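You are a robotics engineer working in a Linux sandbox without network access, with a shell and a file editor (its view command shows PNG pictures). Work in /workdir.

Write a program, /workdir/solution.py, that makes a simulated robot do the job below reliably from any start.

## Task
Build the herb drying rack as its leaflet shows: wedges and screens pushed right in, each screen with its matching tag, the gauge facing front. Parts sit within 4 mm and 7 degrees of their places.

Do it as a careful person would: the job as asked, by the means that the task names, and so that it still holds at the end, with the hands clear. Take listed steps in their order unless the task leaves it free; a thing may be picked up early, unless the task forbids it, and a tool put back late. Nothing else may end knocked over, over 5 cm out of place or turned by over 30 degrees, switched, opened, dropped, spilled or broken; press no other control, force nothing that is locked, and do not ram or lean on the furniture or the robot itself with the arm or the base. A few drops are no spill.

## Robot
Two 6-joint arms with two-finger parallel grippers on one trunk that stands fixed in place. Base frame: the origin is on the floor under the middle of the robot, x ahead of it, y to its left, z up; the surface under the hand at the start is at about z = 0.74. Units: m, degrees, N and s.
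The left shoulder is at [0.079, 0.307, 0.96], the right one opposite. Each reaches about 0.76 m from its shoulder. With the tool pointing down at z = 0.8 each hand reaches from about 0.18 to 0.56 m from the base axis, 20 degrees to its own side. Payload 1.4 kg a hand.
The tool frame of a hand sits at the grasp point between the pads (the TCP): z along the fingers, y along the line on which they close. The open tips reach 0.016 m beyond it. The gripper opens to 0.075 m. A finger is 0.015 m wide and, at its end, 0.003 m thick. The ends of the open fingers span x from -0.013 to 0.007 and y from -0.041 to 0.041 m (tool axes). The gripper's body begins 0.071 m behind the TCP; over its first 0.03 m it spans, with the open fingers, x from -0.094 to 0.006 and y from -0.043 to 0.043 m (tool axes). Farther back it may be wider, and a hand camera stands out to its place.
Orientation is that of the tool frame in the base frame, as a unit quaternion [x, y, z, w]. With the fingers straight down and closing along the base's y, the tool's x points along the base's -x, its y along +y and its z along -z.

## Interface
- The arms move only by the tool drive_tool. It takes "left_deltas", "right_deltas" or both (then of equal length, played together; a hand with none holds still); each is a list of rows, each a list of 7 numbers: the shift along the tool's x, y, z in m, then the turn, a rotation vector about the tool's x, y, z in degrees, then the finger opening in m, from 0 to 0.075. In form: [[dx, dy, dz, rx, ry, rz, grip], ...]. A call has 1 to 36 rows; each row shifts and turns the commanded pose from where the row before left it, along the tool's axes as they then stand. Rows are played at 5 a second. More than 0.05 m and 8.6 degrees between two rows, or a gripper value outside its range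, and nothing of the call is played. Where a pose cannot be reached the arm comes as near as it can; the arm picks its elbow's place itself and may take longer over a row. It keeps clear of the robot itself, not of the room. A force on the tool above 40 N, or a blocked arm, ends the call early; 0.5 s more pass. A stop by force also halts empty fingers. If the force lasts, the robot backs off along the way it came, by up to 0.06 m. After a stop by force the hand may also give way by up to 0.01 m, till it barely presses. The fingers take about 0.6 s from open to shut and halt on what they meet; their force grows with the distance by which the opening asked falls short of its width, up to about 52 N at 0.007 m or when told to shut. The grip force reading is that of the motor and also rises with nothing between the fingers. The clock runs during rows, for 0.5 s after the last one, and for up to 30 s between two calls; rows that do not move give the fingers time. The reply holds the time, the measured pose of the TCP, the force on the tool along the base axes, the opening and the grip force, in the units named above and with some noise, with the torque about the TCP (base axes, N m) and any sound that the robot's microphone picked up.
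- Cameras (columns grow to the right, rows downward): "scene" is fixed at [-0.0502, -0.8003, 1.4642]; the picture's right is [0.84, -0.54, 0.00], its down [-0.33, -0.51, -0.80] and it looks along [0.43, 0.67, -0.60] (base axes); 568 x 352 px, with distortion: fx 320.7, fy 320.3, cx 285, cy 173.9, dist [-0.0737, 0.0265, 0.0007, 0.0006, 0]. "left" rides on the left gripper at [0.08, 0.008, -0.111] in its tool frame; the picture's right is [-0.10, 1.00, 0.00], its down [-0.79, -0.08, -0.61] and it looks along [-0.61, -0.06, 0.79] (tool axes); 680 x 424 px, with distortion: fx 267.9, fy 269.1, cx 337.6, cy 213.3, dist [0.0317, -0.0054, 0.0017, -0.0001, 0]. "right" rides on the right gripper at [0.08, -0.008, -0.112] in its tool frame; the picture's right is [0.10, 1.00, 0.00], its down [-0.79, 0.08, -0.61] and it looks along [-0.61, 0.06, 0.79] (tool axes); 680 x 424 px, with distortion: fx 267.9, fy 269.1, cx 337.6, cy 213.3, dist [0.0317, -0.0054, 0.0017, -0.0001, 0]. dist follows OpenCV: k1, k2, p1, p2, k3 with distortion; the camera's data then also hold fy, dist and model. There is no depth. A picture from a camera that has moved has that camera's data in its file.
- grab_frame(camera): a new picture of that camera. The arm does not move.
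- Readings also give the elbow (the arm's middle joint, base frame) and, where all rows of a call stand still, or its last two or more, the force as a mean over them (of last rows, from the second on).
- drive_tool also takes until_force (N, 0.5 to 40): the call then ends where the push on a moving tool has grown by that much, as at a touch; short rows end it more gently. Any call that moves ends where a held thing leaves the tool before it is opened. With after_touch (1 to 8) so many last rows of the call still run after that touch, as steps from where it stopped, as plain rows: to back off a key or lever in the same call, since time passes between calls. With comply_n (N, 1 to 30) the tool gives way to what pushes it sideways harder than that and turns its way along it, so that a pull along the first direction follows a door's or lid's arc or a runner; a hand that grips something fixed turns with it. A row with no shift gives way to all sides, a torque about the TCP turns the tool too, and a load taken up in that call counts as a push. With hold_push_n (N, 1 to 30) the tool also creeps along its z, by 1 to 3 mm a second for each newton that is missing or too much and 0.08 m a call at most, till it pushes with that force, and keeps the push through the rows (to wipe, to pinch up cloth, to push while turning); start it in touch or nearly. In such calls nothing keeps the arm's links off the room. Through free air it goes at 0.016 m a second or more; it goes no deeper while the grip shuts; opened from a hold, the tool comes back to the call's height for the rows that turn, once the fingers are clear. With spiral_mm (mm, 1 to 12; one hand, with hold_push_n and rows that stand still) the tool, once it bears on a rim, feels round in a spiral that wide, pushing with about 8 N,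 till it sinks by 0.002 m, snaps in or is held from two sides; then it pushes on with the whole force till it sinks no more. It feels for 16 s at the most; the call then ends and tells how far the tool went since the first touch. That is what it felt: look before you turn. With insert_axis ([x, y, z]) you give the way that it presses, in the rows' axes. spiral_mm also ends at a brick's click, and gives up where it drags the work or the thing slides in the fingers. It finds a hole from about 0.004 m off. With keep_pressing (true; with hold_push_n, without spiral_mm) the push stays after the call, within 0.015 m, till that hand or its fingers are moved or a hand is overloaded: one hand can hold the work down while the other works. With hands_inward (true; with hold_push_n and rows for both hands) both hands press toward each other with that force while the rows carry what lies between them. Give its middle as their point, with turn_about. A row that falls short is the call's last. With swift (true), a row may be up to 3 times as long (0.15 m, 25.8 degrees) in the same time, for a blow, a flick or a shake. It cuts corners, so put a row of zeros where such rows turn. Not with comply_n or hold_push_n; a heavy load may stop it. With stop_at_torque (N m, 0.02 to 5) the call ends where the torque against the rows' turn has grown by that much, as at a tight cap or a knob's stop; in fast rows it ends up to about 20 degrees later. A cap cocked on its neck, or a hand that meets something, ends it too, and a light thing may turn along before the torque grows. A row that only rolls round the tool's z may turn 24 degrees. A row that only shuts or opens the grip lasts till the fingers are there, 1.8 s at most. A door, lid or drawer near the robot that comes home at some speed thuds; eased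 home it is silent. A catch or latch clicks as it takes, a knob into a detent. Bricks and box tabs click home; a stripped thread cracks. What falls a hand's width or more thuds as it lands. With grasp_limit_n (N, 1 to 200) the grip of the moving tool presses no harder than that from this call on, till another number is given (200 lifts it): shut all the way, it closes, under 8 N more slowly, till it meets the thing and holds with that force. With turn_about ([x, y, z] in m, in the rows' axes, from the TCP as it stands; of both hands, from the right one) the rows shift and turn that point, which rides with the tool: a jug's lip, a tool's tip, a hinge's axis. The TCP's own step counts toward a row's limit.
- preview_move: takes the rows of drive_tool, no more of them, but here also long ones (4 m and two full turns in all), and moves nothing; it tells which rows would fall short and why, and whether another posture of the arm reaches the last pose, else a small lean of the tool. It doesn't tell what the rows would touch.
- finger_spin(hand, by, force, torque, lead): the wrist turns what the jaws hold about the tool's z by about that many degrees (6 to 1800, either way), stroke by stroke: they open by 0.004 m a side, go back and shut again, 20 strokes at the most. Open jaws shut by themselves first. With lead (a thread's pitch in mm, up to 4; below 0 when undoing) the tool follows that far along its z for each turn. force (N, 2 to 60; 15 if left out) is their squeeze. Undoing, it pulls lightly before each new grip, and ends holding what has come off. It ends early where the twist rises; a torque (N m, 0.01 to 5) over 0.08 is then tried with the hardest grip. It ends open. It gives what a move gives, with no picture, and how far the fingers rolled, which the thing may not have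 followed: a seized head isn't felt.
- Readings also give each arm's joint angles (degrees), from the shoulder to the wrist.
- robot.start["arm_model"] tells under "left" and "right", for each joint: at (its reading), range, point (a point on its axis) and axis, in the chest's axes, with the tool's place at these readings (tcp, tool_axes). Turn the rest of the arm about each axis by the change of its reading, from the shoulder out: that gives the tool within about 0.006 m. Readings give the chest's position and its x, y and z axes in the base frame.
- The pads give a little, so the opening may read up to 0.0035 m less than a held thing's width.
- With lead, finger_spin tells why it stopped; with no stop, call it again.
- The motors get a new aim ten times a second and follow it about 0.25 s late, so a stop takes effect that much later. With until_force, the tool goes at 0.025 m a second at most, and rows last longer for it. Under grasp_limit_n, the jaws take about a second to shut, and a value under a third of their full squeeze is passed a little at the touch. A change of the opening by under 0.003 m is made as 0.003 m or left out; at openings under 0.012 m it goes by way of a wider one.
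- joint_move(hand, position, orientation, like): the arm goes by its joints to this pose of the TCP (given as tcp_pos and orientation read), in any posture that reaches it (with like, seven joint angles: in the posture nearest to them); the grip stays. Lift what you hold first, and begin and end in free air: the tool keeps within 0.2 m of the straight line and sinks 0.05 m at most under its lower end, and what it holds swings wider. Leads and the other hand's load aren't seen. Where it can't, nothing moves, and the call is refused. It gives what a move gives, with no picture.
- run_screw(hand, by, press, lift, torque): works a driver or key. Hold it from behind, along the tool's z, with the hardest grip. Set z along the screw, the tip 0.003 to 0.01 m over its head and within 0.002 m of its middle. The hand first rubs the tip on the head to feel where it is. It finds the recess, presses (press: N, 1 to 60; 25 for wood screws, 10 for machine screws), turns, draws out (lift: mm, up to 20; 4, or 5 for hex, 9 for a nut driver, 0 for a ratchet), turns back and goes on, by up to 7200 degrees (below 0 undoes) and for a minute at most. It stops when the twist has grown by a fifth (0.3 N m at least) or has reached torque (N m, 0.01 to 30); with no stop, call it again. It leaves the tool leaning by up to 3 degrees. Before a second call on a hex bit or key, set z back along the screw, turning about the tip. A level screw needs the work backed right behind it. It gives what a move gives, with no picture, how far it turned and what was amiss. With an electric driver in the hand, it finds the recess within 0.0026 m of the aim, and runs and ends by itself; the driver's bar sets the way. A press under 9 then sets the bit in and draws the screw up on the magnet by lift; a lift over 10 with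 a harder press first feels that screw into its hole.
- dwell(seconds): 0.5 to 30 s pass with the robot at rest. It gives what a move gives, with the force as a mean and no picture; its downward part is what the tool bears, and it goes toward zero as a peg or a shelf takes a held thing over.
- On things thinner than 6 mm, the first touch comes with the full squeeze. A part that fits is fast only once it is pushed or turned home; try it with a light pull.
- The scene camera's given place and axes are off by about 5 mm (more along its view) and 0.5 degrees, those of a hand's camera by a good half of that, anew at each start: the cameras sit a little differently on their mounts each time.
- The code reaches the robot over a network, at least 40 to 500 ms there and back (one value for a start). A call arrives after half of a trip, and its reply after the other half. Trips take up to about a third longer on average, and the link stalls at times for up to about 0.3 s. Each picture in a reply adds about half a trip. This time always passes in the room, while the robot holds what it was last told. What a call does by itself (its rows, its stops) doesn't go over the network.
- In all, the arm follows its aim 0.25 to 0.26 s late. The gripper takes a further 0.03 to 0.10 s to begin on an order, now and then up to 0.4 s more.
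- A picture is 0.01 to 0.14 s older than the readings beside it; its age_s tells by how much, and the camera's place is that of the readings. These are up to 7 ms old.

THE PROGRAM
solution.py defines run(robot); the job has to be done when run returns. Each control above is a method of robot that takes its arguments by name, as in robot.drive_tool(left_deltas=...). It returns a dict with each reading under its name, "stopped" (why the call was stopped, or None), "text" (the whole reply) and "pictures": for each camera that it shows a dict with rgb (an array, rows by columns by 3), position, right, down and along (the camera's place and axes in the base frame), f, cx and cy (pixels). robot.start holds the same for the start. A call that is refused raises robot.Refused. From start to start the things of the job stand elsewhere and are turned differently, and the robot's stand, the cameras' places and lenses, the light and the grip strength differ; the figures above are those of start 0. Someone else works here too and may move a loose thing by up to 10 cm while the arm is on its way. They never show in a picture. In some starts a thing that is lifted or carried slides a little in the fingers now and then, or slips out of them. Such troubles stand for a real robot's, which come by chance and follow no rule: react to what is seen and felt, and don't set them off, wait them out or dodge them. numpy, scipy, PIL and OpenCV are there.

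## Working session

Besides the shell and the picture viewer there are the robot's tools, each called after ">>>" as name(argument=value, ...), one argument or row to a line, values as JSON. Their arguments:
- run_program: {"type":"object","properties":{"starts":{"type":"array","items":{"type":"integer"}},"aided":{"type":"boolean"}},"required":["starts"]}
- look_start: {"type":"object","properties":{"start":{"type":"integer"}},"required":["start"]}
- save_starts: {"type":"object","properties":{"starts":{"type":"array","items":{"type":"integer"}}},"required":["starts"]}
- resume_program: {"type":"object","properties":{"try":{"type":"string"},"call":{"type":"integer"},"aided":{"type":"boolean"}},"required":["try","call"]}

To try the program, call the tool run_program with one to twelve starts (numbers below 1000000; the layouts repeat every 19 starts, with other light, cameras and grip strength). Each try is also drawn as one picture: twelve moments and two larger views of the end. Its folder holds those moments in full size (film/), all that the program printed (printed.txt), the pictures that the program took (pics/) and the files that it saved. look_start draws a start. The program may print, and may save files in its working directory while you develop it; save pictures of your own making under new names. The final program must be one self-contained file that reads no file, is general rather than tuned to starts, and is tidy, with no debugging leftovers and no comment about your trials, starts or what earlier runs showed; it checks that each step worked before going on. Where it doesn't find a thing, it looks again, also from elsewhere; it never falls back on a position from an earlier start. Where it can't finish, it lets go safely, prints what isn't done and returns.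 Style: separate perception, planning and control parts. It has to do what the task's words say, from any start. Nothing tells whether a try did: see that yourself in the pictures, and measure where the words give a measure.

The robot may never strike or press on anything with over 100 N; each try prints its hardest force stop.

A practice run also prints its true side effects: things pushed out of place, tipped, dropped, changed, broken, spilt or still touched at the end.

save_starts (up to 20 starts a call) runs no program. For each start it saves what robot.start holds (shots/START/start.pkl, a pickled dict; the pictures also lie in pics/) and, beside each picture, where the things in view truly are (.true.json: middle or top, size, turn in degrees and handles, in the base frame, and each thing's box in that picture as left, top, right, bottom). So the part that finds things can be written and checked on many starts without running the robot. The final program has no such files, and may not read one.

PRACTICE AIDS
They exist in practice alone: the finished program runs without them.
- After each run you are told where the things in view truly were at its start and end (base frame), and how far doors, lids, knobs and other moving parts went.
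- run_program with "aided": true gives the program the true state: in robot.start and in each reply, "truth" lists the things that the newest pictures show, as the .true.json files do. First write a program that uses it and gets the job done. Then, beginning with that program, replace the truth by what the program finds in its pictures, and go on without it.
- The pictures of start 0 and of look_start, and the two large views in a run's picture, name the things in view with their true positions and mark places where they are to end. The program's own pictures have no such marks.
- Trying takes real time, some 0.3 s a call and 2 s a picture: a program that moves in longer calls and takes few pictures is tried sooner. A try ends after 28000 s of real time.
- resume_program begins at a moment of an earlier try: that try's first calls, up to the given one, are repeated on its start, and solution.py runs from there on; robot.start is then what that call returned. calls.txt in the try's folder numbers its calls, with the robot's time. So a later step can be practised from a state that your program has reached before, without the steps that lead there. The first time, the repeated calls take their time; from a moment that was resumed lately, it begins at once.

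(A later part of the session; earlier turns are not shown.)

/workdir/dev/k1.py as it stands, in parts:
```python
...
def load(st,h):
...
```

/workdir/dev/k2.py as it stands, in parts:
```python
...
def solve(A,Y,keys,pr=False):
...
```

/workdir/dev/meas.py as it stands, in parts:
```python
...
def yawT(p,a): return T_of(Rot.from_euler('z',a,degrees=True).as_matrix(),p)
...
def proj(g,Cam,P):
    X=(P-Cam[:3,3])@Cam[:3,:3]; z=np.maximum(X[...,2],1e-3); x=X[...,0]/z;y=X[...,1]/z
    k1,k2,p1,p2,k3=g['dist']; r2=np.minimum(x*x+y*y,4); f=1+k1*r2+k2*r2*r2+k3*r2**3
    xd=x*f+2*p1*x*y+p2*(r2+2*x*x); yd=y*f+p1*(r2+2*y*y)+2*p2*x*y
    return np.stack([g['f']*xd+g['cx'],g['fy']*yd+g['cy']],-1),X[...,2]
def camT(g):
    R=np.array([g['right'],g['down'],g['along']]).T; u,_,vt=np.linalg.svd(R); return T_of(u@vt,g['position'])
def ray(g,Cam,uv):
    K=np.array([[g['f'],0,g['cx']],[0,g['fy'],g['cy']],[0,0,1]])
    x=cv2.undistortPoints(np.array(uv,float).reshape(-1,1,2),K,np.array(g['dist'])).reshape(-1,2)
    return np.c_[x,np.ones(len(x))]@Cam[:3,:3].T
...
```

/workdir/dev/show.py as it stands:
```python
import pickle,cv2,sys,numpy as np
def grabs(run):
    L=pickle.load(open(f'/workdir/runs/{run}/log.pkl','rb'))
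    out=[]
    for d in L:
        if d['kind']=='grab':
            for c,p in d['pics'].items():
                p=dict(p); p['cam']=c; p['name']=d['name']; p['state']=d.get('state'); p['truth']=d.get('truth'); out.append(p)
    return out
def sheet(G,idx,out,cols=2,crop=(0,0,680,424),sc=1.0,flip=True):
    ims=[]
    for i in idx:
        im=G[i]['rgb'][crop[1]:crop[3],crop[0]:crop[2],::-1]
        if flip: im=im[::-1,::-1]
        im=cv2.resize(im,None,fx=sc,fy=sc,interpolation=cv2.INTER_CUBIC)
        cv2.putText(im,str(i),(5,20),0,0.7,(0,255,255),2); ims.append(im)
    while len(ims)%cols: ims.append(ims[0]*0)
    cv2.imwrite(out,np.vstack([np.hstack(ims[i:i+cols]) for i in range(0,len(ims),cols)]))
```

```bash
cd /workdir/dev; cat > s1.py <<'E'
from meas import *
from scipy.optimize import least_squares
def cam(st):
    g=pickle.load(open(f'/workdir/shots/{st}/start.pkl','rb'))['pictures']['scene']; return g,camT(g)
def tri(obs):
    A=np.zeros((3,3));b=np.zeros(3)
    for st,uv in obs:
        g,C=cam(st); d=ray(g,C,[uv])[0]; d/=np.linalg.norm(d); M=np.eye(3)-np.outer(d,d); A+=M;b+=M@C[:3,3]
    return np.round(np.linalg.solve(A,b),3)
def onz(st,uv,z):
    g,C=cam(st); d=ray(g,C,[uv])[0]; return np.round(C[:3,3]+d*(z-C[2,3])/d[2],3)
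if __name__=='__main__':
    print('plate top right front',tri([(0,(272,275)),(7,(205,215)),(12,(335,214)),(13,(273,258)),(15,(350,260))]))
    print('plate bottom right front',tri([(0,(272,289)),(7,(204,246)),(12,(335,232)),(13,(273,281)),(15,(347,279))]))
    print('plate top right back',tri([(0,(165,326)),(7,(48,235)),(12,(294,242)),(13,(182,291)),(15,(285,297))]))
    ims=[]
    for st in(7,13,5,14):
        g,C=cam(st); im=cv2.resize(g['rgb'][:,:,::-1],None,fx=1.6,fy=1.6)
        import json
        fr=[t for t in json.load(open(f'/workdir/shots/{st}/pics/000_scene.true.json'))['things'] if t['name']=='side frame' and t['yaw']<0][0]
        Tb=yawT([fr['centre'][0],fr['centre'][1],0.752],fr['yaw']+90)@yawT([-0.09,-0.391,0],0)
        def line(a,b,T=np.eye(4),c=(255,255,0)):
            P=np.linspace(a,b,30)@T[:3,:3].T+T[:3,3]; cv2.polylines(im,[(proj(g,C,P)[0]*1.6).astype(np.int32)],False,c,1)
        for z in(0.84,0.90):
            q=[(-0.1,-0.42,z),(0.14,-0.42,z),(0.14,0.42,z),(-0.1,0.42,z)]
            for i in range(4): line(q[i],q[(i+1)%4])
        for x in(-0.22,0.45): line((x,-0.8,-0.012),(x,0.55,-0.012),Tb,(0,0,255))
        line((-0.22,0.55,-0.012),(0.45,0.55,-0.012),Tb,(0,0,255))
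        q=[(0.21,-0.21,-0.012),(0.21,0.21,-0.012),(0.40,0.21,0.253),(0.40,-0.21,0.253)]
        for i in range(4): line(q[i],q[(i+1)%4],Tb,(0,255,0))
        ims.append(im)
    cv2.imwrite('/workdir/v/a.png',np.vstack([np.hstack(ims[:2]),np.hstack(ims[2:])]))
E
python3 s1.py
```

```text
plate top right front [ 0.175 -0.415  0.841]
plate bottom right front [ 0.171 -0.418  0.776]
plate top right back [-0.065 -0.42   0.859]
```

View /workdir/v/a.png

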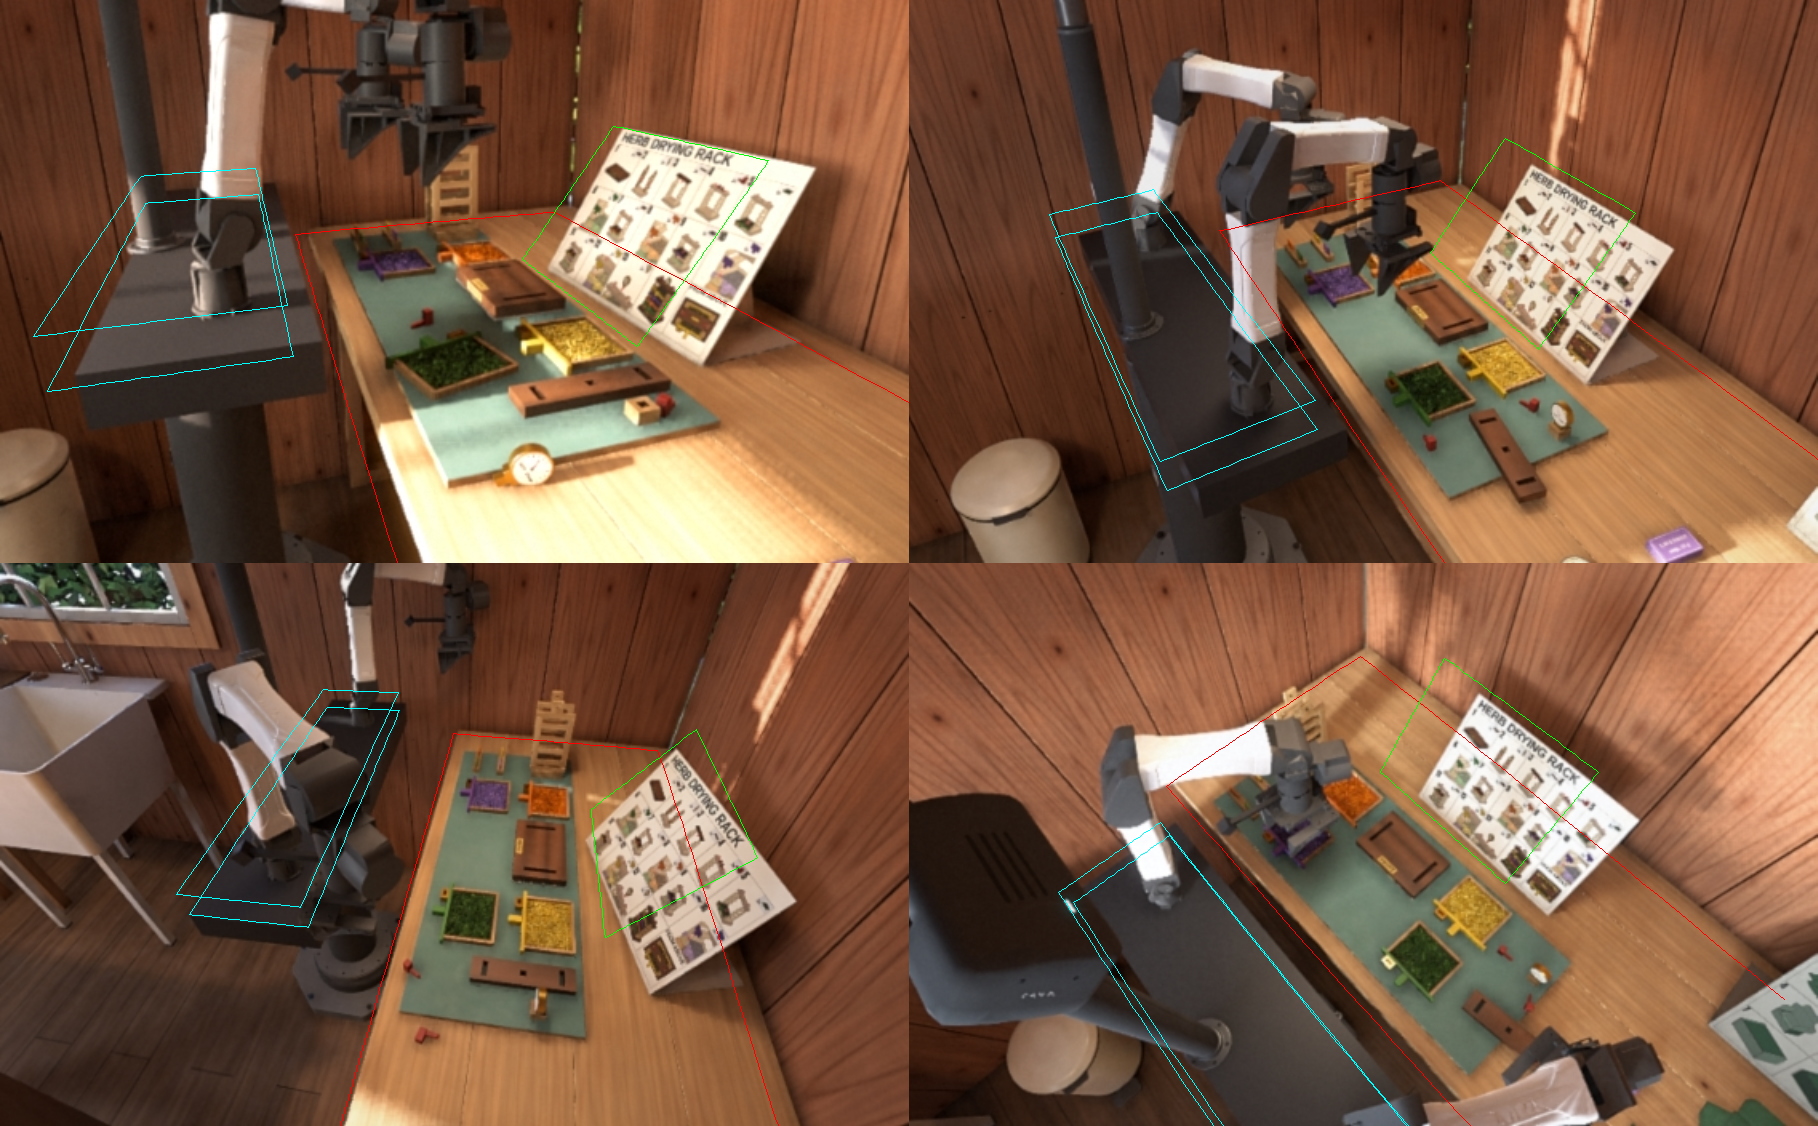

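```bash
cd /workdir; ls; ls dev v runs; wc -l dev/*.py
```

```text
dev
pics
runs
shots
solution.py
start0
tab.py
tab.txt
v
dev:
explib.py
h1.py
k1.py
k2.py
kin.py
kin2.py
lib0.py
m1.py
m2.py
m3.py
m4.py
m5.py
meas.py
mmodel.py
r1.py
s1.py
show.py
survey1.py
survey2.py

runs:
002_start0
003_start0
004_start0
005_start0
006_start12
006_start2
006_start6

v:
a.png
b.png
b0.pkl
b0_1.pkl
b0_2.2.pkl
c0.pkl
c12.pkl
c2.pkl
c6.pkl
cams.pkl
g0.png
g1.png
g2.png
left0.png
right0.png
scene0.png
scenes_a.png
scenes_b.png
   41 dev/explib.py
   25 dev/h1.py
   39 dev/k1.py
   34 dev/k2.py
   24 dev/kin.py
   32 dev/kin2.py
   97 dev/lib0.py
   12 dev/m1.py
   18 dev/m2.py
   23 dev/m3.py
    8 dev/m4.py
   17 dev/m5.py
  164 dev/meas.py
   47 dev/mmodel.py
   35 dev/r1.py
   32 dev/s1.py
   18 dev/show.py
   38 dev/survey1.py
   60 dev/survey2.py
  764 total
```

```bash
cd /workdir; cat dev/explib.py dev/kin.py dev/kin2.py dev/meas.py dev/mmodel.py
```

```text
import numpy as np, cv2, pickle, json
from scipy.spatial.transform import Rotation as Rot
def T_of(R,p):
    T=np.eye(4); T[:3,:3]=R; T[:3,3]=p; return T
def pose(rep,h):
    return T_of(Rot.from_quat(rep[h+'_orientation']).as_matrix(),rep[h+'_tcp_pos'])
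def tool(p,yaw=0,pitch=0,roll=0):
    """pitch 0: down, 90: fingers ahead"""
    D=np.diag([-1.,1,-1])
    R=Rot.from_euler('z',yaw,degrees=True).as_matrix()@Rot.from_euler('y',-pitch,degrees=True).as_matrix()@D@Rot.from_euler('z',roll,degrees=True).as_matrix()
    return T_of(R,p)
class Ex:
    def __init__(s,robot):
        s.r=robot; s.last=robot.start; s.cmd={h:pose(robot.start,h) for h in('left','right')}
        s.grip={h:0.075 for h in s.cmd}; s.log=[]; s.n=0
    def rec(s,kind,rep,**k):
        d={a:b for a,b in rep.items() if a!='pictures'}
        d['pics']={c:{a:b for a,b in p.items()} for c,p in rep.get('pictures',{}).items()} if kind=='grab' else list(rep.get('pictures',{}))
        d['kind']=kind; d['cmd']={h:s.cmd[h].copy() for h in s.cmd}; d.update(k); s.log.append(d)
        if 'left_tcp_pos' in rep or 'right_tcp_pos' in rep: s.last={**s.last,**rep}
    def rows(s,h,T,step=0.03,ang=6,grip=None):
        A=s.cmd[h]; g=s.grip[h] if grip is None else grip
        rv=Rot.from_matrix(A[:3,:3].T@T[:3,:3]).as_rotvec(); d=T[:3,3]-A[:3,3]
        n=max(1,int(np.ceil(max(np.linalg.norm(d)/step,np.degrees(np.linalg.norm(rv))/ang))))
        out=[]; R=A[:3,:3]
        for i in range(n):
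            out.append([float(x) for x in list(R.T@d/n)+list(np.degrees(rv/n))+[g]])
            R=R@Rot.from_rotvec(rv/n).as_matrix()
        return out
    def go(s,h,T,step=0.03,ang=6,grip=None,still=1,**k):
        rows=s.rows(h,T,step,ang,grip); g=rows[0][6]; rows+=[[0,0,0,0,0,0,g]]*still
        for i in range(0,len(rows),36):
            rep=s.r.drive_tool(**{h+'_deltas':rows[i:i+36]},**k)
        s.cmd[h]=T.copy(); s.grip[h]=g; s.rec('move',rep,hand=h)
        M=pose(rep,h)
        print(h,'go',np.round(T[:3,3],3),'err mm',np.round((M[:3,3]-T[:3,3])*1e3,1),'deg',np.round(Rot.from_matrix(M[:3,:3]@T[:3,:3].T).as_rotvec(degrees=True),1),'F',rep[h+'_force'],'q',rep[h+'_joint angles'],rep['stopped'])
        return rep
    def grab(s,c,name=None):
        rep=s.r.grab_frame(camera=c); s.rec('grab',rep,name=name,state={a:b for a,b in s.last.items() if a not in('pictures','text','truth')}); return rep
    def save(s):
        pickle.dump(s.log,open('log.pkl','wb'))
class Kin:
    def __init__(s,m,chest=(0,0,0.96)):
        idx=[0,1,3,4,5,6]
        s.at=np.array(m['at'])[idx]; s.lim=np.array(m['range'])[idx]
        s.pt=np.array(m['point'])[idx]+chest; ax=np.array(m['axis'])[idx]; s.ax=ax/np.linalg.norm(ax,axis=1)[:,None]
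        R=np.array(m['tool_axes']).T; u,_,vt=np.linalg.svd(R); s.T0=T_of(u@vt,np.array(m['tcp'])+chest)
    def chain(s,q):
        T=np.eye(4); P=[];A=[]
        for i in range(6):
            P.append(T[:3,:3]@s.pt[i]+T[:3,3]); A.append(T[:3,:3]@s.ax[i])
            R=cv2.Rodrigues(s.ax[i]*np.radians(q[i]-s.at[i]))[0]
            T=T@T_of(R,s.pt[i]-R@s.pt[i])
        return T@s.T0,np.array(P),np.array(A)
    def fk(s,q): return s.chain(q)[0]
    def ik(s,G,q0=None):
        q=np.array(s.at if q0 is None else q0,float)
        for it in range(60):
            T,P,A=s.chain(q)
            e=np.r_[G[:3,3]-T[:3,3],0.2*cv2.Rodrigues(G[:3,:3]@T[:3,:3].T)[0].ravel()]
            if np.linalg.norm(e)<2e-5: break
            J=np.vstack([np.cross(A,T[:3,3]-P).T,0.2*A.T])
            dq=np.linalg.solve(J.T@J+1e-5*np.eye(6),J.T@e); dq*=min(1,0.3/np.abs(dq).max())
            q=np.clip(q+np.degrees(dq),s.lim[:,0],s.lim[:,1])
        return q,np.linalg.norm(e)
def Rz(a):
    c,s=np.cos(a),np.sin(a); R=np.zeros(np.shape(a)+(3,3)); R[...,0,0]=c;R[...,1,1]=c;R[...,0,1]=-s;R[...,1,0]=s;R[...,2,2]=1; return R
def Ry(a):
    c,s=np.cos(a),np.sin(a); R=np.zeros(np.shape(a)+(3,3)); R[...,0,0]=c;R[...,2,2]=c;R[...,0,2]=s;R[...,2,0]=-s;R[...,1,1]=1; return R
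def Rx(a):
    c,s=np.cos(a),np.sin(a); R=np.zeros(np.shape(a)+(3,3)); R[...,1,1]=c;R[...,2,2]=c;R[...,1,2]=-s;R[...,2,1]=s;R[...,0,0]=1; return R
R0=np.array([[0,0,1.],[0,1,0],[-1,0,0]])
LIM=np.array([[-148,148],[-88,118],[2,175],[-88,88],[2,178],[-118,118.]])
def ik2(h,T):
    """returns q (deg, reading convention), margin to limits (deg; negative when out)"""
    sg=1 if h=='right' else -1
    M=T[...,:3,:3]@R0.T; W=T[...,:3,3]-M@np.array([0.1663,0,-0.0441])-[0.06,-0.3*sg,0.96]
    a1=np.arctan2(W[...,1],W[...,0]); M=Rz(-a1)@M
    a5=np.arcsin(np.clip(M[...,1,0],-1,1)); b=np.arctan2(-M[...,2,0],M[...,0,0]); a6=np.arctan2(-M[...,1,2],M[...,1,1])
    r=np.hypot(W[...,0],W[...,1])-0.02-0.074*np.cos(b); z=W[...,2]+0.074*np.sin(b)
    l1,l2=0.264,np.hypot(0.245,0.06); c=(r*r+z*z-l1*l1-l2*l2)/(2*l1*l2); e=np.arccos(np.clip(c,-1,1))
    a2=np.arctan2(r,z)-np.arctan2(l2*np.sin(e),l1+l2*np.cos(e)); a3=e-np.arctan2(0.245,0.06)
    q=np.degrees(np.stack([sg*a1,a2,a3+np.pi/2,b-a2-a3,-sg*a5+np.pi/2,sg*a6],-1))
    m=np.minimum(q-LIM[:,0],LIM[:,1]-q).min(-1); m=np.minimum(m,np.where(c>1,-(c-1)*100,np.degrees(e)/2))
    return q,m
def hand_pts():
    P=[]
    for z,x0,x1,y in((0.016,-0.008,0.008,0.042),(-0.02,-0.03,0.008,0.047),(-0.05,-0.06,0.008,0.055),(-0.071,-0.095,0.008,0.06),(-0.10,-0.095,0.008,0.06),(-0.14,-0.08,0.0,0.035)):
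        P+=[(x,s,z) for x in np.linspace(x0,x1,6) for s in np.linspace(-y,y,7)]
    P+=[(0.08+a,b,-0.112+c) for a in(-0.02,0.025) for b in(-0.03,0,0.03) for c in(-0.03,0.015)]
    return np.array(P)
def clear(T,obst,m=0.015):
    P=hand_pts()@T[:3,:3].T+T[:3,3]
    for Tb,half in obst:
        Q=np.abs((P-Tb[:3,3])@Tb[:3,:3])-half
        if np.linalg.norm(np.maximum(Q,0),axis=1).min()<m: return False
    return True
"""dev tool: fit dimensions, part poses and camera poses to survey pictures"""
import numpy as np, cv2, pickle
from scipy.spatial.transform import Rotation as Rot
import sys; sys.path.insert(0,'/workdir/dev')
from show import grabs
import os; GAM=float(os.environ.get('GAM',1))
def T_of(R,p):
    T=np.eye(4); T[:3,:3]=R; T[:3,3]=p; return T
def yawT(p,a): return T_of(Rot.from_euler('z',a,degrees=True).as_matrix(),p)
def expT(v): return T_of(cv2.Rodrigues(np.array(v[3:],float))[0],v[:3])
def B(x0,x1,y0,y1,z0,z1,m=0): return [min(x0,x1),min(y0,y1),min(z0,z1),max(x0,x1),max(y0,y1),max(z0,z1),m]
def C(x,y,dx,dy,z0,z1,m=0): return B(x-dx/2,x+dx/2,y-dy/2,y+dy/2,z0,z1,m)
def cut(bs,h):
    out=[]
    for b in bs:
        b=list(b)
        if any(b[a]>=h[a+3]-1e-9 or b[a+3]<=h[a]+1e-9 for a in range(3)): out.append(b); continue
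        for a in (2,1,0):
            if b[a]<h[a]-1e-9: c=list(b); c[a+3]=h[a]; out.append(c); b[a]=h[a]
            if b[a+3]>h[a+3]+1e-9: c=list(b); c[a]=h[a+3]; out.append(c); b[a+3]=h[a+3]
    return out
def samples(bx,step=3.0):
    """bx in mm; descriptors (box,axis,s1,s2,t), outward offset"""
    D=[]
    for i,b in enumerate(bx):
        for a in range(3):
            L=b[a+3]-b[a]; n=max(1,int(round(L/(step if L<250 else step*2))))
            for s1 in(0,1):
                for s2 in(0,1):
                    for k in range(n): D.append((i,a,s1,s2,(k+.5)/n))
    D=np.array(D); P=pos(bx,D); a=D[:,1].astype(int); I=np.eye(3)
    u,v=I[(a+1)%3],I[(a+2)%3]; M=[];off=np.zeros_like(P)
    for su,sv in((1,1),(1,-1),(-1,-1),(-1,1)):
        q=P+0.1*(su*u+sv*v); ins=((q[:,None]>bx[None,:,:3])&(q[:,None]<bx[None,:,3:6])).all(2)
        m=np.where(ins.any(1),bx[ins.argmax(1),6]+1,0); M.append(m); off+=(m==0)[:,None]*(su*u+sv*v)
    M=np.array(M).T; n=(M>0).sum(1); mx=M.max(1); mn=np.where(M>0,M,99).min(1)
    keep=(n==1)|(n==3)|((n==2)&(mx!=mn))
    keep&=~((n==3)&(np.array([0])[0]>0))
    _,ui=np.unique(np.round(np.c_[P/1.5,a]).astype(int)[keep],axis=0,return_index=True)
    idx=np.flatnonzero(keep)[ui]
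    return D[idx],np.sign(off[idx])*0.3
def pos(bx,D):
    i=D[:,0].astype(int);a=D[:,1].astype(int);b=bx[i];r=np.arange(len(D));P=np.zeros((len(D),3))
    P[r,a]=b[r,a]+(b[r,a+3]-b[r,a])*D[:,4]
    P[r,(a+1)%3]=b[r,(a+1)%3+3*D[:,2].astype(int)];P[r,(a+2)%3]=b[r,(a+2)%3+3*D[:,3].astype(int)]
    return P
def proj(g,Cam,P):
    X=(P-Cam[:3,3])@Cam[:3,:3]; z=np.maximum(X[...,2],1e-3); x=X[...,0]/z;y=X[...,1]/z
    k1,k2,p1,p2,k3=g['dist']; r2=np.minimum(x*x+y*y,4); f=1+k1*r2+k2*r2*r2+k3*r2**3
    xd=x*f+2*p1*x*y+p2*(r2+2*x*x); yd=y*f+p1*(r2+2*y*y)+2*p2*x*y
    return np.stack([g['f']*xd+g['cx'],g['fy']*yd+g['cy']],-1),X[...,2]
def camT(g):
    R=np.array([g['right'],g['down'],g['along']]).T; u,_,vt=np.linalg.svd(R); return T_of(u@vt,g['position'])
def ray(g,Cam,uv):
    K=np.array([[g['f'],0,g['cx']],[0,g['fy'],g['cy']],[0,0,1]])
    x=cv2.undistortPoints(np.array(uv,float).reshape(-1,1,2),K,np.array(g['dist'])).reshape(-1,2)
    return np.c_[x,np.ones(len(x))]@Cam[:3,:3].T
def blocked(o,P,bx):
    d=P-o; d=np.where(np.abs(d)<1e-9,1e-9,d)
    t0=(bx[None,:,:3]-o)/d[:,None]; t1=(bx[None,:,3:6]-o)/d[:,None]
    a=np.minimum(t0,t1).max(2); b=np.maximum(t0,t1).min(2)
    return ((a<b)&(a<1)&(b>0)).any(1)
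def handmask(g):
    m=np.zeros(g['rgb'].shape[:2],np.uint8)
    if g['cam']=='scene': return m>0
    P=np.array([(262,165),(268,172),(255,305),(390,330),(394,185),(405,178),(440,225),(500,265),(532,315),(475,400),(475,424),(150,424),(150,390),(95,320),(135,262),(215,210)],float)
    if g['cam']=='left': P[:,0]=675-P[:,0]
    cv2.fillPoly(m,[P.astype(np.int32)],1); return cv2.dilate(m,np.ones((9,9)))>0
def profiles(g,uv,nrm,R,half=3):
    if 'log' not in g: g['log']=g['rgb'].astype(np.float32)**GAM
    s=np.arange(-R-1,R+1.01,0.5); t=np.arange(-half,half+.1,1.5); tan=np.c_[-nrm[:,1],nrm[:,0]]
    G=uv[:,None,None]+s[None,:,None,None]*nrm[:,None,None]+t[None,None,:,None]*tan[:,None,None]
    G=G.reshape(len(uv),-1,2).astype(np.float32)
    V=cv2.remap(g['log'],G[...,0],G[...,1],cv2.INTER_LINEAR,borderMode=cv2.BORDER_REPLICATE).reshape(len(uv),len(s),len(t),3).mean(2)
    d=(V[:,4:]-V[:,:-4])/(V.mean(1,keepdims=True).mean(2,keepdims=True)+25**GAM)/GAM; m=d.mean(2,keepdims=True)
    return s[2:-2],np.sqrt(m[...,0]**2+4*((d-m)**2).sum(2))
def match(s,E,sig):
    pk=(E[:,1:-1]>=E[:,:-2])&(E[:,1:-1]>E[:,2:]); den=E[:,:-2]-2*E[:,1:-1]+E[:,2:]
    loc=s[1:-1]+np.where(pk,0.25*(E[:,:-2]-E[:,2:])/np.minimum(den,-1e-9),0)
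    st=pk*np.clip((E[:,1:-1]-0.04)/0.2,0,1)
    return loc,st
class Scene:
    def __init__(S,model,dims,poses):
        S.model=model;S.dims=dict(dims);S.poses=poses  # name->(shape,T,sigma6)
    def build(S):
        S.bx={k:np.array(v,float) for k,v in S.model(S.dims).items()}
        S.sm={k:samples(b) for k,b in S.bx.items()}
    def visible(S,g,Cam,only=None):
        out=[]; hm=handmask(g); H,W=hm.shape
        for n,(sh,T,_) in S.poses.items():
            if only and n not in only: continue
            D,off=S.sm[sh]; P=pos(S.bx[sh],D); Pw=(P*1e-3)@T[:3,:3].T+T[:3,3]
            uv,z=proj(g,Cam,Pw); ok=(z>0.03)&(uv[:,0]>4)&(uv[:,0]<W-5)&(uv[:,1]>4)&(uv[:,1]<H-5)
            i=np.flatnonzero(ok); i=i[~hm[uv[i,1].astype(int),uv[i,0].astype(int)]]
            if not len(i): continue
            Q=((P+off)[i]*1e-3)@T[:3,:3].T+T[:3,3]; v=np.ones(len(i),bool)
            for n2,(sh2,T2,_) in S.poses.items():
                v[v]&=~blocked((Cam[:3,3]-T2[:3,3])@T2[:3,:3]*1e3,(Q[v]-T2[:3,3])@T2[:3,:3]*1e3,S.bx[sh2]+(0 if n2==n else np.array([.1,.1,0,-.1,-.1,-.5,0])))
            i=i[v]
            if not len(i): continue
            d=np.eye(3)[D[i,1].astype(int)]@T[:3,:3].T; t=proj(g,Cam,Pw[i]+d*1e-3)[0]-uv[i]; L=np.linalg.norm(t,axis=1); t/=L[:,None]+1e-9
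            k=L>0.25
            out.append(dict(n=n,i=i[k],P=Pw[i][k],uv=uv[i][k],nrm=np.c_[-t[:,1],t[:,0]][k],L=L[k],z=z[i][k]))
        return [o for o in out if len(o['i'])]
    def draw(S,g,Cam,sc=2.4,crop=None,flip=True):
        im=cv2.resize(g['rgb'][:,:,::-1],None,fx=sc,fy=sc,interpolation=cv2.INTER_CUBIC)
        im=(255*(im/255.)**0.75).astype(np.uint8)
        for o in S.visible(g,Cam):
            for p in (o['uv']+.5)*sc-.5: cv2.circle(im,(int(round(p[0]*8)),int(round(p[1]*8))),8,(255,255,0),-1,cv2.LINE_AA,3)
        if crop: im=im[int(crop[1]*sc):int(crop[3]*sc),int(crop[0]*sc):int(crop[2]*sc)]
        return np.ascontiguousarray(im[::-1,::-1]) if flip else im
def jac(g,Cam,P,nrm):
    uv=proj(g,Cam,P)[0]
    return np.stack([((proj(g,Cam,P+e*1e-4)[0]-uv)*nrm).sum(1)*1e4 for e in np.eye(3)],1)
def camsearch(S,g,Cam,sp,sr,R=30,only=None,seed=0):
    from scipy.ndimage import gaussian_filter1d
    rng=np.random.default_rng(seed)
    V=S.visible(g,Cam,only); P=np.vstack([o['P'] for o in V]);uv=np.vstack([o['uv'] for o in V]);nrm=np.vstack([o['nrm'] for o in V]);L=np.concatenate([o['L'] for o in V])
    k=rng.choice(len(P),min(500,len(P)),replace=False,p=L/L.sum()); P,uv,nrm=P[k],uv[k],nrm[k]
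    s,E=profiles(g,uv,nrm,R); E=np.clip((E-0.04)/0.25,0,1)
    G=jac(g,Cam,P,nrm); c=Cam[:3,3]+Cam[:3,:3]@[0,-0.02,0.13]; J=-np.c_[G,np.cross(P-c,G)]; sd=np.array([sp]*3+[np.radians(sr)]*3)
    X=rng.normal(size=(4000,6))
    for it,sg in enumerate([5,4,3,2.5,2,1.5,1.2,1,1,.7]):
        F=np.log(0.15+gaussian_filter1d(E,sg*2,axis=1)); F-=F.mean(1,keepdims=True)
        d=np.clip(np.round(((X*sd)@J.T-s[0])*2).astype(int),0,len(s)-1)
        sc=F[np.arange(len(P)),d].mean(1)*100-0.5*(X**2).sum(1)
        top=X[np.argsort(-sc)[:100]]; best=top[0]
        X=top[rng.integers(0,100,2000)]+0.6*(top[rng.integers(0,100,2000)]-top[rng.integers(0,100,2000)]); X[0]=best
    v=best*sd; return T_of(np.eye(3),c)@expT(v)@T_of(np.eye(3),-c)@Cam,sc.max()
def bundle(S,G,cams,free,sigs=(3,2,1.5,1,1,0.8),zmax=0.5,camsd=(0.02,0.1),verbose=True):
    names=[n for n in S.poses if np.any(S.poses[n][2])]; nv=len(G); N=6*nv+6*len(names)+len(free)
    for sig in sigs:
        S.build(); H=np.zeros((N,N)); b=np.zeros(N); dB={}
        for f in free:
            d=dict(S.dims); d[f]+=0.01; m=S.model(d)
            for k in m:
                a=np.array(m[k],float)
                if a.shape==S.bx[k].shape and np.abs(a-S.bx[k]).max()>0: dB[f,k]=(pos(a,S.sm[k][0])-pos(S.bx[k],S.sm[k][0]))*0.1
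        stats=[];RR=[];WW=[]
        for vi,(g,Cam) in enumerate(zip(G,cams)):
            tot=0;inl=0
            for o in S.visible(g,Cam):
                s,E=profiles(g,o['uv'],o['nrm'],int(3*sig)+1); loc,st=match(s,E,sig)
                w=st*np.exp(-0.5*(loc/sig)**2); r=(w*loc).sum(1)/(w.sum(1)+1e-9); w=w.sum(1)/(w.sum(1)+0.15)*np.clip(o['L']/1.5,0,1)*(o['z']<zmax)
                tot+=len(w); inl+=((np.abs(r)<1)&(st.sum(1)>0.1)).sum()
                A=jac(g,Cam,o['P'],o['nrm']); J=np.zeros((len(r),N)); J[:,6*vi:6*vi+6]=-np.c_[A,np.cross(o['P']-Cam[:3,3],A)]
                sh,T,sd=S.poses[o['n']]
                if o['n'] in names: j=6*nv+6*names.index(o['n']); J[:,j:j+6]=np.c_[A,np.cross(o['P']-T[:3,3],A)]
                for j,f in enumerate(free):
                    if (f,sh) in dB: J[:,6*nv+6*len(names)+j]=((dB[f,sh][o['i']]@T[:3,:3].T)*A).sum(1)
                nz=np.flatnonzero(np.abs(J).sum(0)); J=J[:,nz]; H[np.ix_(nz,nz)]+=J.T@(J*w[:,None]); b[nz]+=J.T@(w*r); RR.append((w*r*r).sum()); WW.append(w.sum())
            stats.append(round(inl/max(tot,1),2))
        sd=np.concatenate([np.tile([camsd[0]]*3+[camsd[1]]*3,nv)]+[np.maximum(S.poses[n][2],1e-8) for n in names]+[np.ones(len(free))*1.0])
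        Hs=H*sd*sd[:,None]+np.eye(N); x=np.linalg.solve(Hs,b*sd)*sd
        for vi in range(nv):
            D=expT(x[6*vi:6*vi+6]); cams[vi]=T_of(D[:3,:3]@cams[vi][:3,:3],cams[vi][:3,3]+D[:3,3])
        for j,n in enumerate(names):
            sh,T,sg=S.poses[n]; D=expT(x[6*nv+6*j:6*nv+6*j+6]); S.poses[n]=(sh,T_of(D[:3,:3]@T[:3,:3],T[:3,3]+D[:3,3]),sg)
        for j,f in enumerate(free): S.dims[f]+=x[6*nv+6*len(names)+j]
    S.build()
    if verbose:
        cov=np.sqrt(np.diag(np.linalg.inv(Hs)))*sd
        print('rms',np.sqrt(sum(RR)/sum(WW)),sum(WW),'inliers',np.round(np.percentile(stats,[0,10,50]),2)); print(' '.join('%s=%.2f(%.2f)'%(f,S.dims[f],cov[6*nv+6*len(names)+j]) for j,f in enumerate(free)))
    return cams
from meas import *
DIMS=dict(slot_y=72,slot_w=9.6,slot_l=73.2,
 fh_x=90,fh_y=365,fh_dx=90,fh_dy=90,fh_z=22,
 th_x1=-115,th_x2=-45,th_y=365,th_dx=20,th_dy=104,th_z=16,
 gh_x=80,gh_y=-395,gh_dx=28,gh_dy=28,gh_z=18,
 bs_y=72,bs_w=9.4,bs_l=31.2,bh_x=11.2,bh_y=11.6,
 sf_x0=-40,sf_x1=-34,st_w=130,st_z0=0,st_z1=11,st_rim=6,sh_w=15,sh_z0=0.5,sh_z1=15.5,sk_y=44,sk_w=26,sk_l=17,sk_z0=0,sk_z1=16,ks_l=6.4,ks_w=13.8,ks_x=8.8,
 f_t=8,f_foot=12,f_footw=18,f_stile=16,f_top=179,f_rail=14,f_tw=30,f_tt=8,f_r0=16,f_pitch=38,f_rt=4,f_rw=13,f_rl=88,f_bar0=0,f_bar1=15,f_hw=7,f_h0=195,f_h1=205,
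 w_head=13,w_pw=6,w_p0=1,w_p1=9,t_z0=12,t_pw=12,w_tip=16.5,f_l=100,base_x=122,base_y=192,base_z=26,bar_x=48,bar_y=196,bar_z=16,s_back=68,s_w=152,s_h=16,b_x=330,b_y=860)
DIMS.update(slot_w=10.8,slot_l=74,bs_w=10,bs_l=32,bh_x=11.8,bh_y=11.8,st_w=132,st_z1=12,sh_w=14.6,ks_l=7,ks_w=15,f_t=7.6,f_footw=17.4,f_top=178,f_rt=6,f_rl=92,f_hw=7.6,f_h0=193.5,f_h1=204.2,w_p0=0.3,w_p1=7.8,w_tip=16,base_x=120,base_y=190,s_back=67.2,s_w=151.6)
def model(d):
    g=type('D',(),d); M={}
    M['board']=[C(0,0,g.b_x,g.b_y,-12,0,0),C(g.fh_x,g.fh_y,g.fh_dx,g.fh_dy,0,g.fh_z,1),C(g.th_x1,g.th_y,g.th_dx,g.th_dy,0,g.th_z,1),C(g.th_x2,g.th_y,g.th_dx,g.th_dy,0,g.th_z,1),C(g.gh_x,g.gh_y,g.gh_dx,g.gh_dy,0,g.gh_z,1)]
    b=[C(0,0,g.base_x,g.base_y,0,g.base_z)]
    for s in(1,-1): b=cut(b,C(0,s*g.slot_y,g.slot_l,g.slot_w,6,30))
    M['base']=b
    b=[C(0,0,g.bar_x,g.bar_y,0,g.bar_z)]
    for s in(1,-1): b=cut(b,C(0,s*g.bs_y,g.bs_l,g.bs_w,-1,30))
    M['bar']=cut(b,C(0,0,g.bh_x,g.bh_y,-1,30))
    tray=cut([B(g.sf_x1,g.s_back,-g.st_w/2,g.st_w/2,g.st_z0,g.st_z1,1)],B(g.sf_x1-1,g.s_back-g.st_rim,-g.st_w/2+g.st_rim,g.st_w/2-g.st_rim,g.st_z1-3,30))
    sock=cut([B(g.sf_x0-g.sk_l,g.sf_x0,g.sk_y-g.sk_w/2,g.sk_y+g.sk_w/2,g.sk_z0,g.sk_z1,2)],C(g.sf_x0-g.ks_x,g.sk_y,g.ks_l,g.ks_w,3,30))
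    M['screen']=[B(g.sf_x0,g.sf_x1,-g.s_w/2,g.s_w/2,0,g.s_h),B(-68,g.sf_x0,-g.sh_w/2,g.sh_w/2,g.sh_z0,g.sh_z1)]+tray+sock
    t=g.f_t/2
    f=[C(0,0,100,g.f_footw,0,g.f_foot),C(0,0,100,g.f_t,g.f_top-g.f_rail,g.f_top),C(0,0,70,8,-18,0)]
    f+=cut([C(0,0,g.f_tw,g.f_tt,g.f_top,213)],C(0,0,g.f_hw,20,g.f_h0,g.f_h1))
    f+=[B(s*50,s*(50-g.f_stile),-t,t,g.f_foot,g.f_top-g.f_rail) for s in(1,-1)]
    for k in range(4):
        z=g.f_r0+k*g.f_pitch
        f+=[B(-g.f_rl/2,g.f_rl/2,t,g.f_rw,z,z+g.f_rt),B(-50+g.f_stile,50-g.f_stile,-t,t,z+g.f_bar0,z+g.f_bar1)]
    M['frame']=f
    M['wedge']=[B(-18.5,-18.5+g.w_head,-7,7,0,24),B(-18.5+g.w_head,g.w_tip,-g.w_pw/2,g.w_pw/2,g.w_p0,g.w_p1)]
    M['tag']=[C(0,0,4,36,g.t_z0,28),C(0,0,3.9,g.t_pw,0,g.t_z0)]
    return M
def truth_poses(truth):
    P={}; flat=np.array([1e-3,1e-3,0,0,0,0.02]); all6=np.array([1e-3]*3+[0.02]*3)
    for t in truth:
        n=t['name']; c=np.array(t['centre']); c[2]=t['foot_top_z'][0]; y=t['yaw']
        if n=='teal work board': c[2]=0.752; P['board']=('board',yawT(c,y+90),np.zeros(6))
        if n=='rack base': P['base']=('base',yawT(c,y+90),flat)
        if n=='top bar': P['bar']=('bar',yawT(c,y+90),flat)
        if n.endswith('screen'): P[n]=('screen',yawT(c,y+90),flat)
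        if n.endswith('tag'): P[n]=('tag',yawT(c,y+90),all6)
        if n=='wedge key': P['wedge%d'%sum(k.startswith('wedge') for k in P)]=('wedge',yawT(c,y+WEDGE_TURN),flat)
        if n=='side frame':
            c[2]=0.774; P['frame%d'%sum(k.startswith('frame') for k in P)]=('frame',yawT(c,y-90)@yawT([0,-0.002,0],0),all6)
    return P
WEDGE_TURN=180
```

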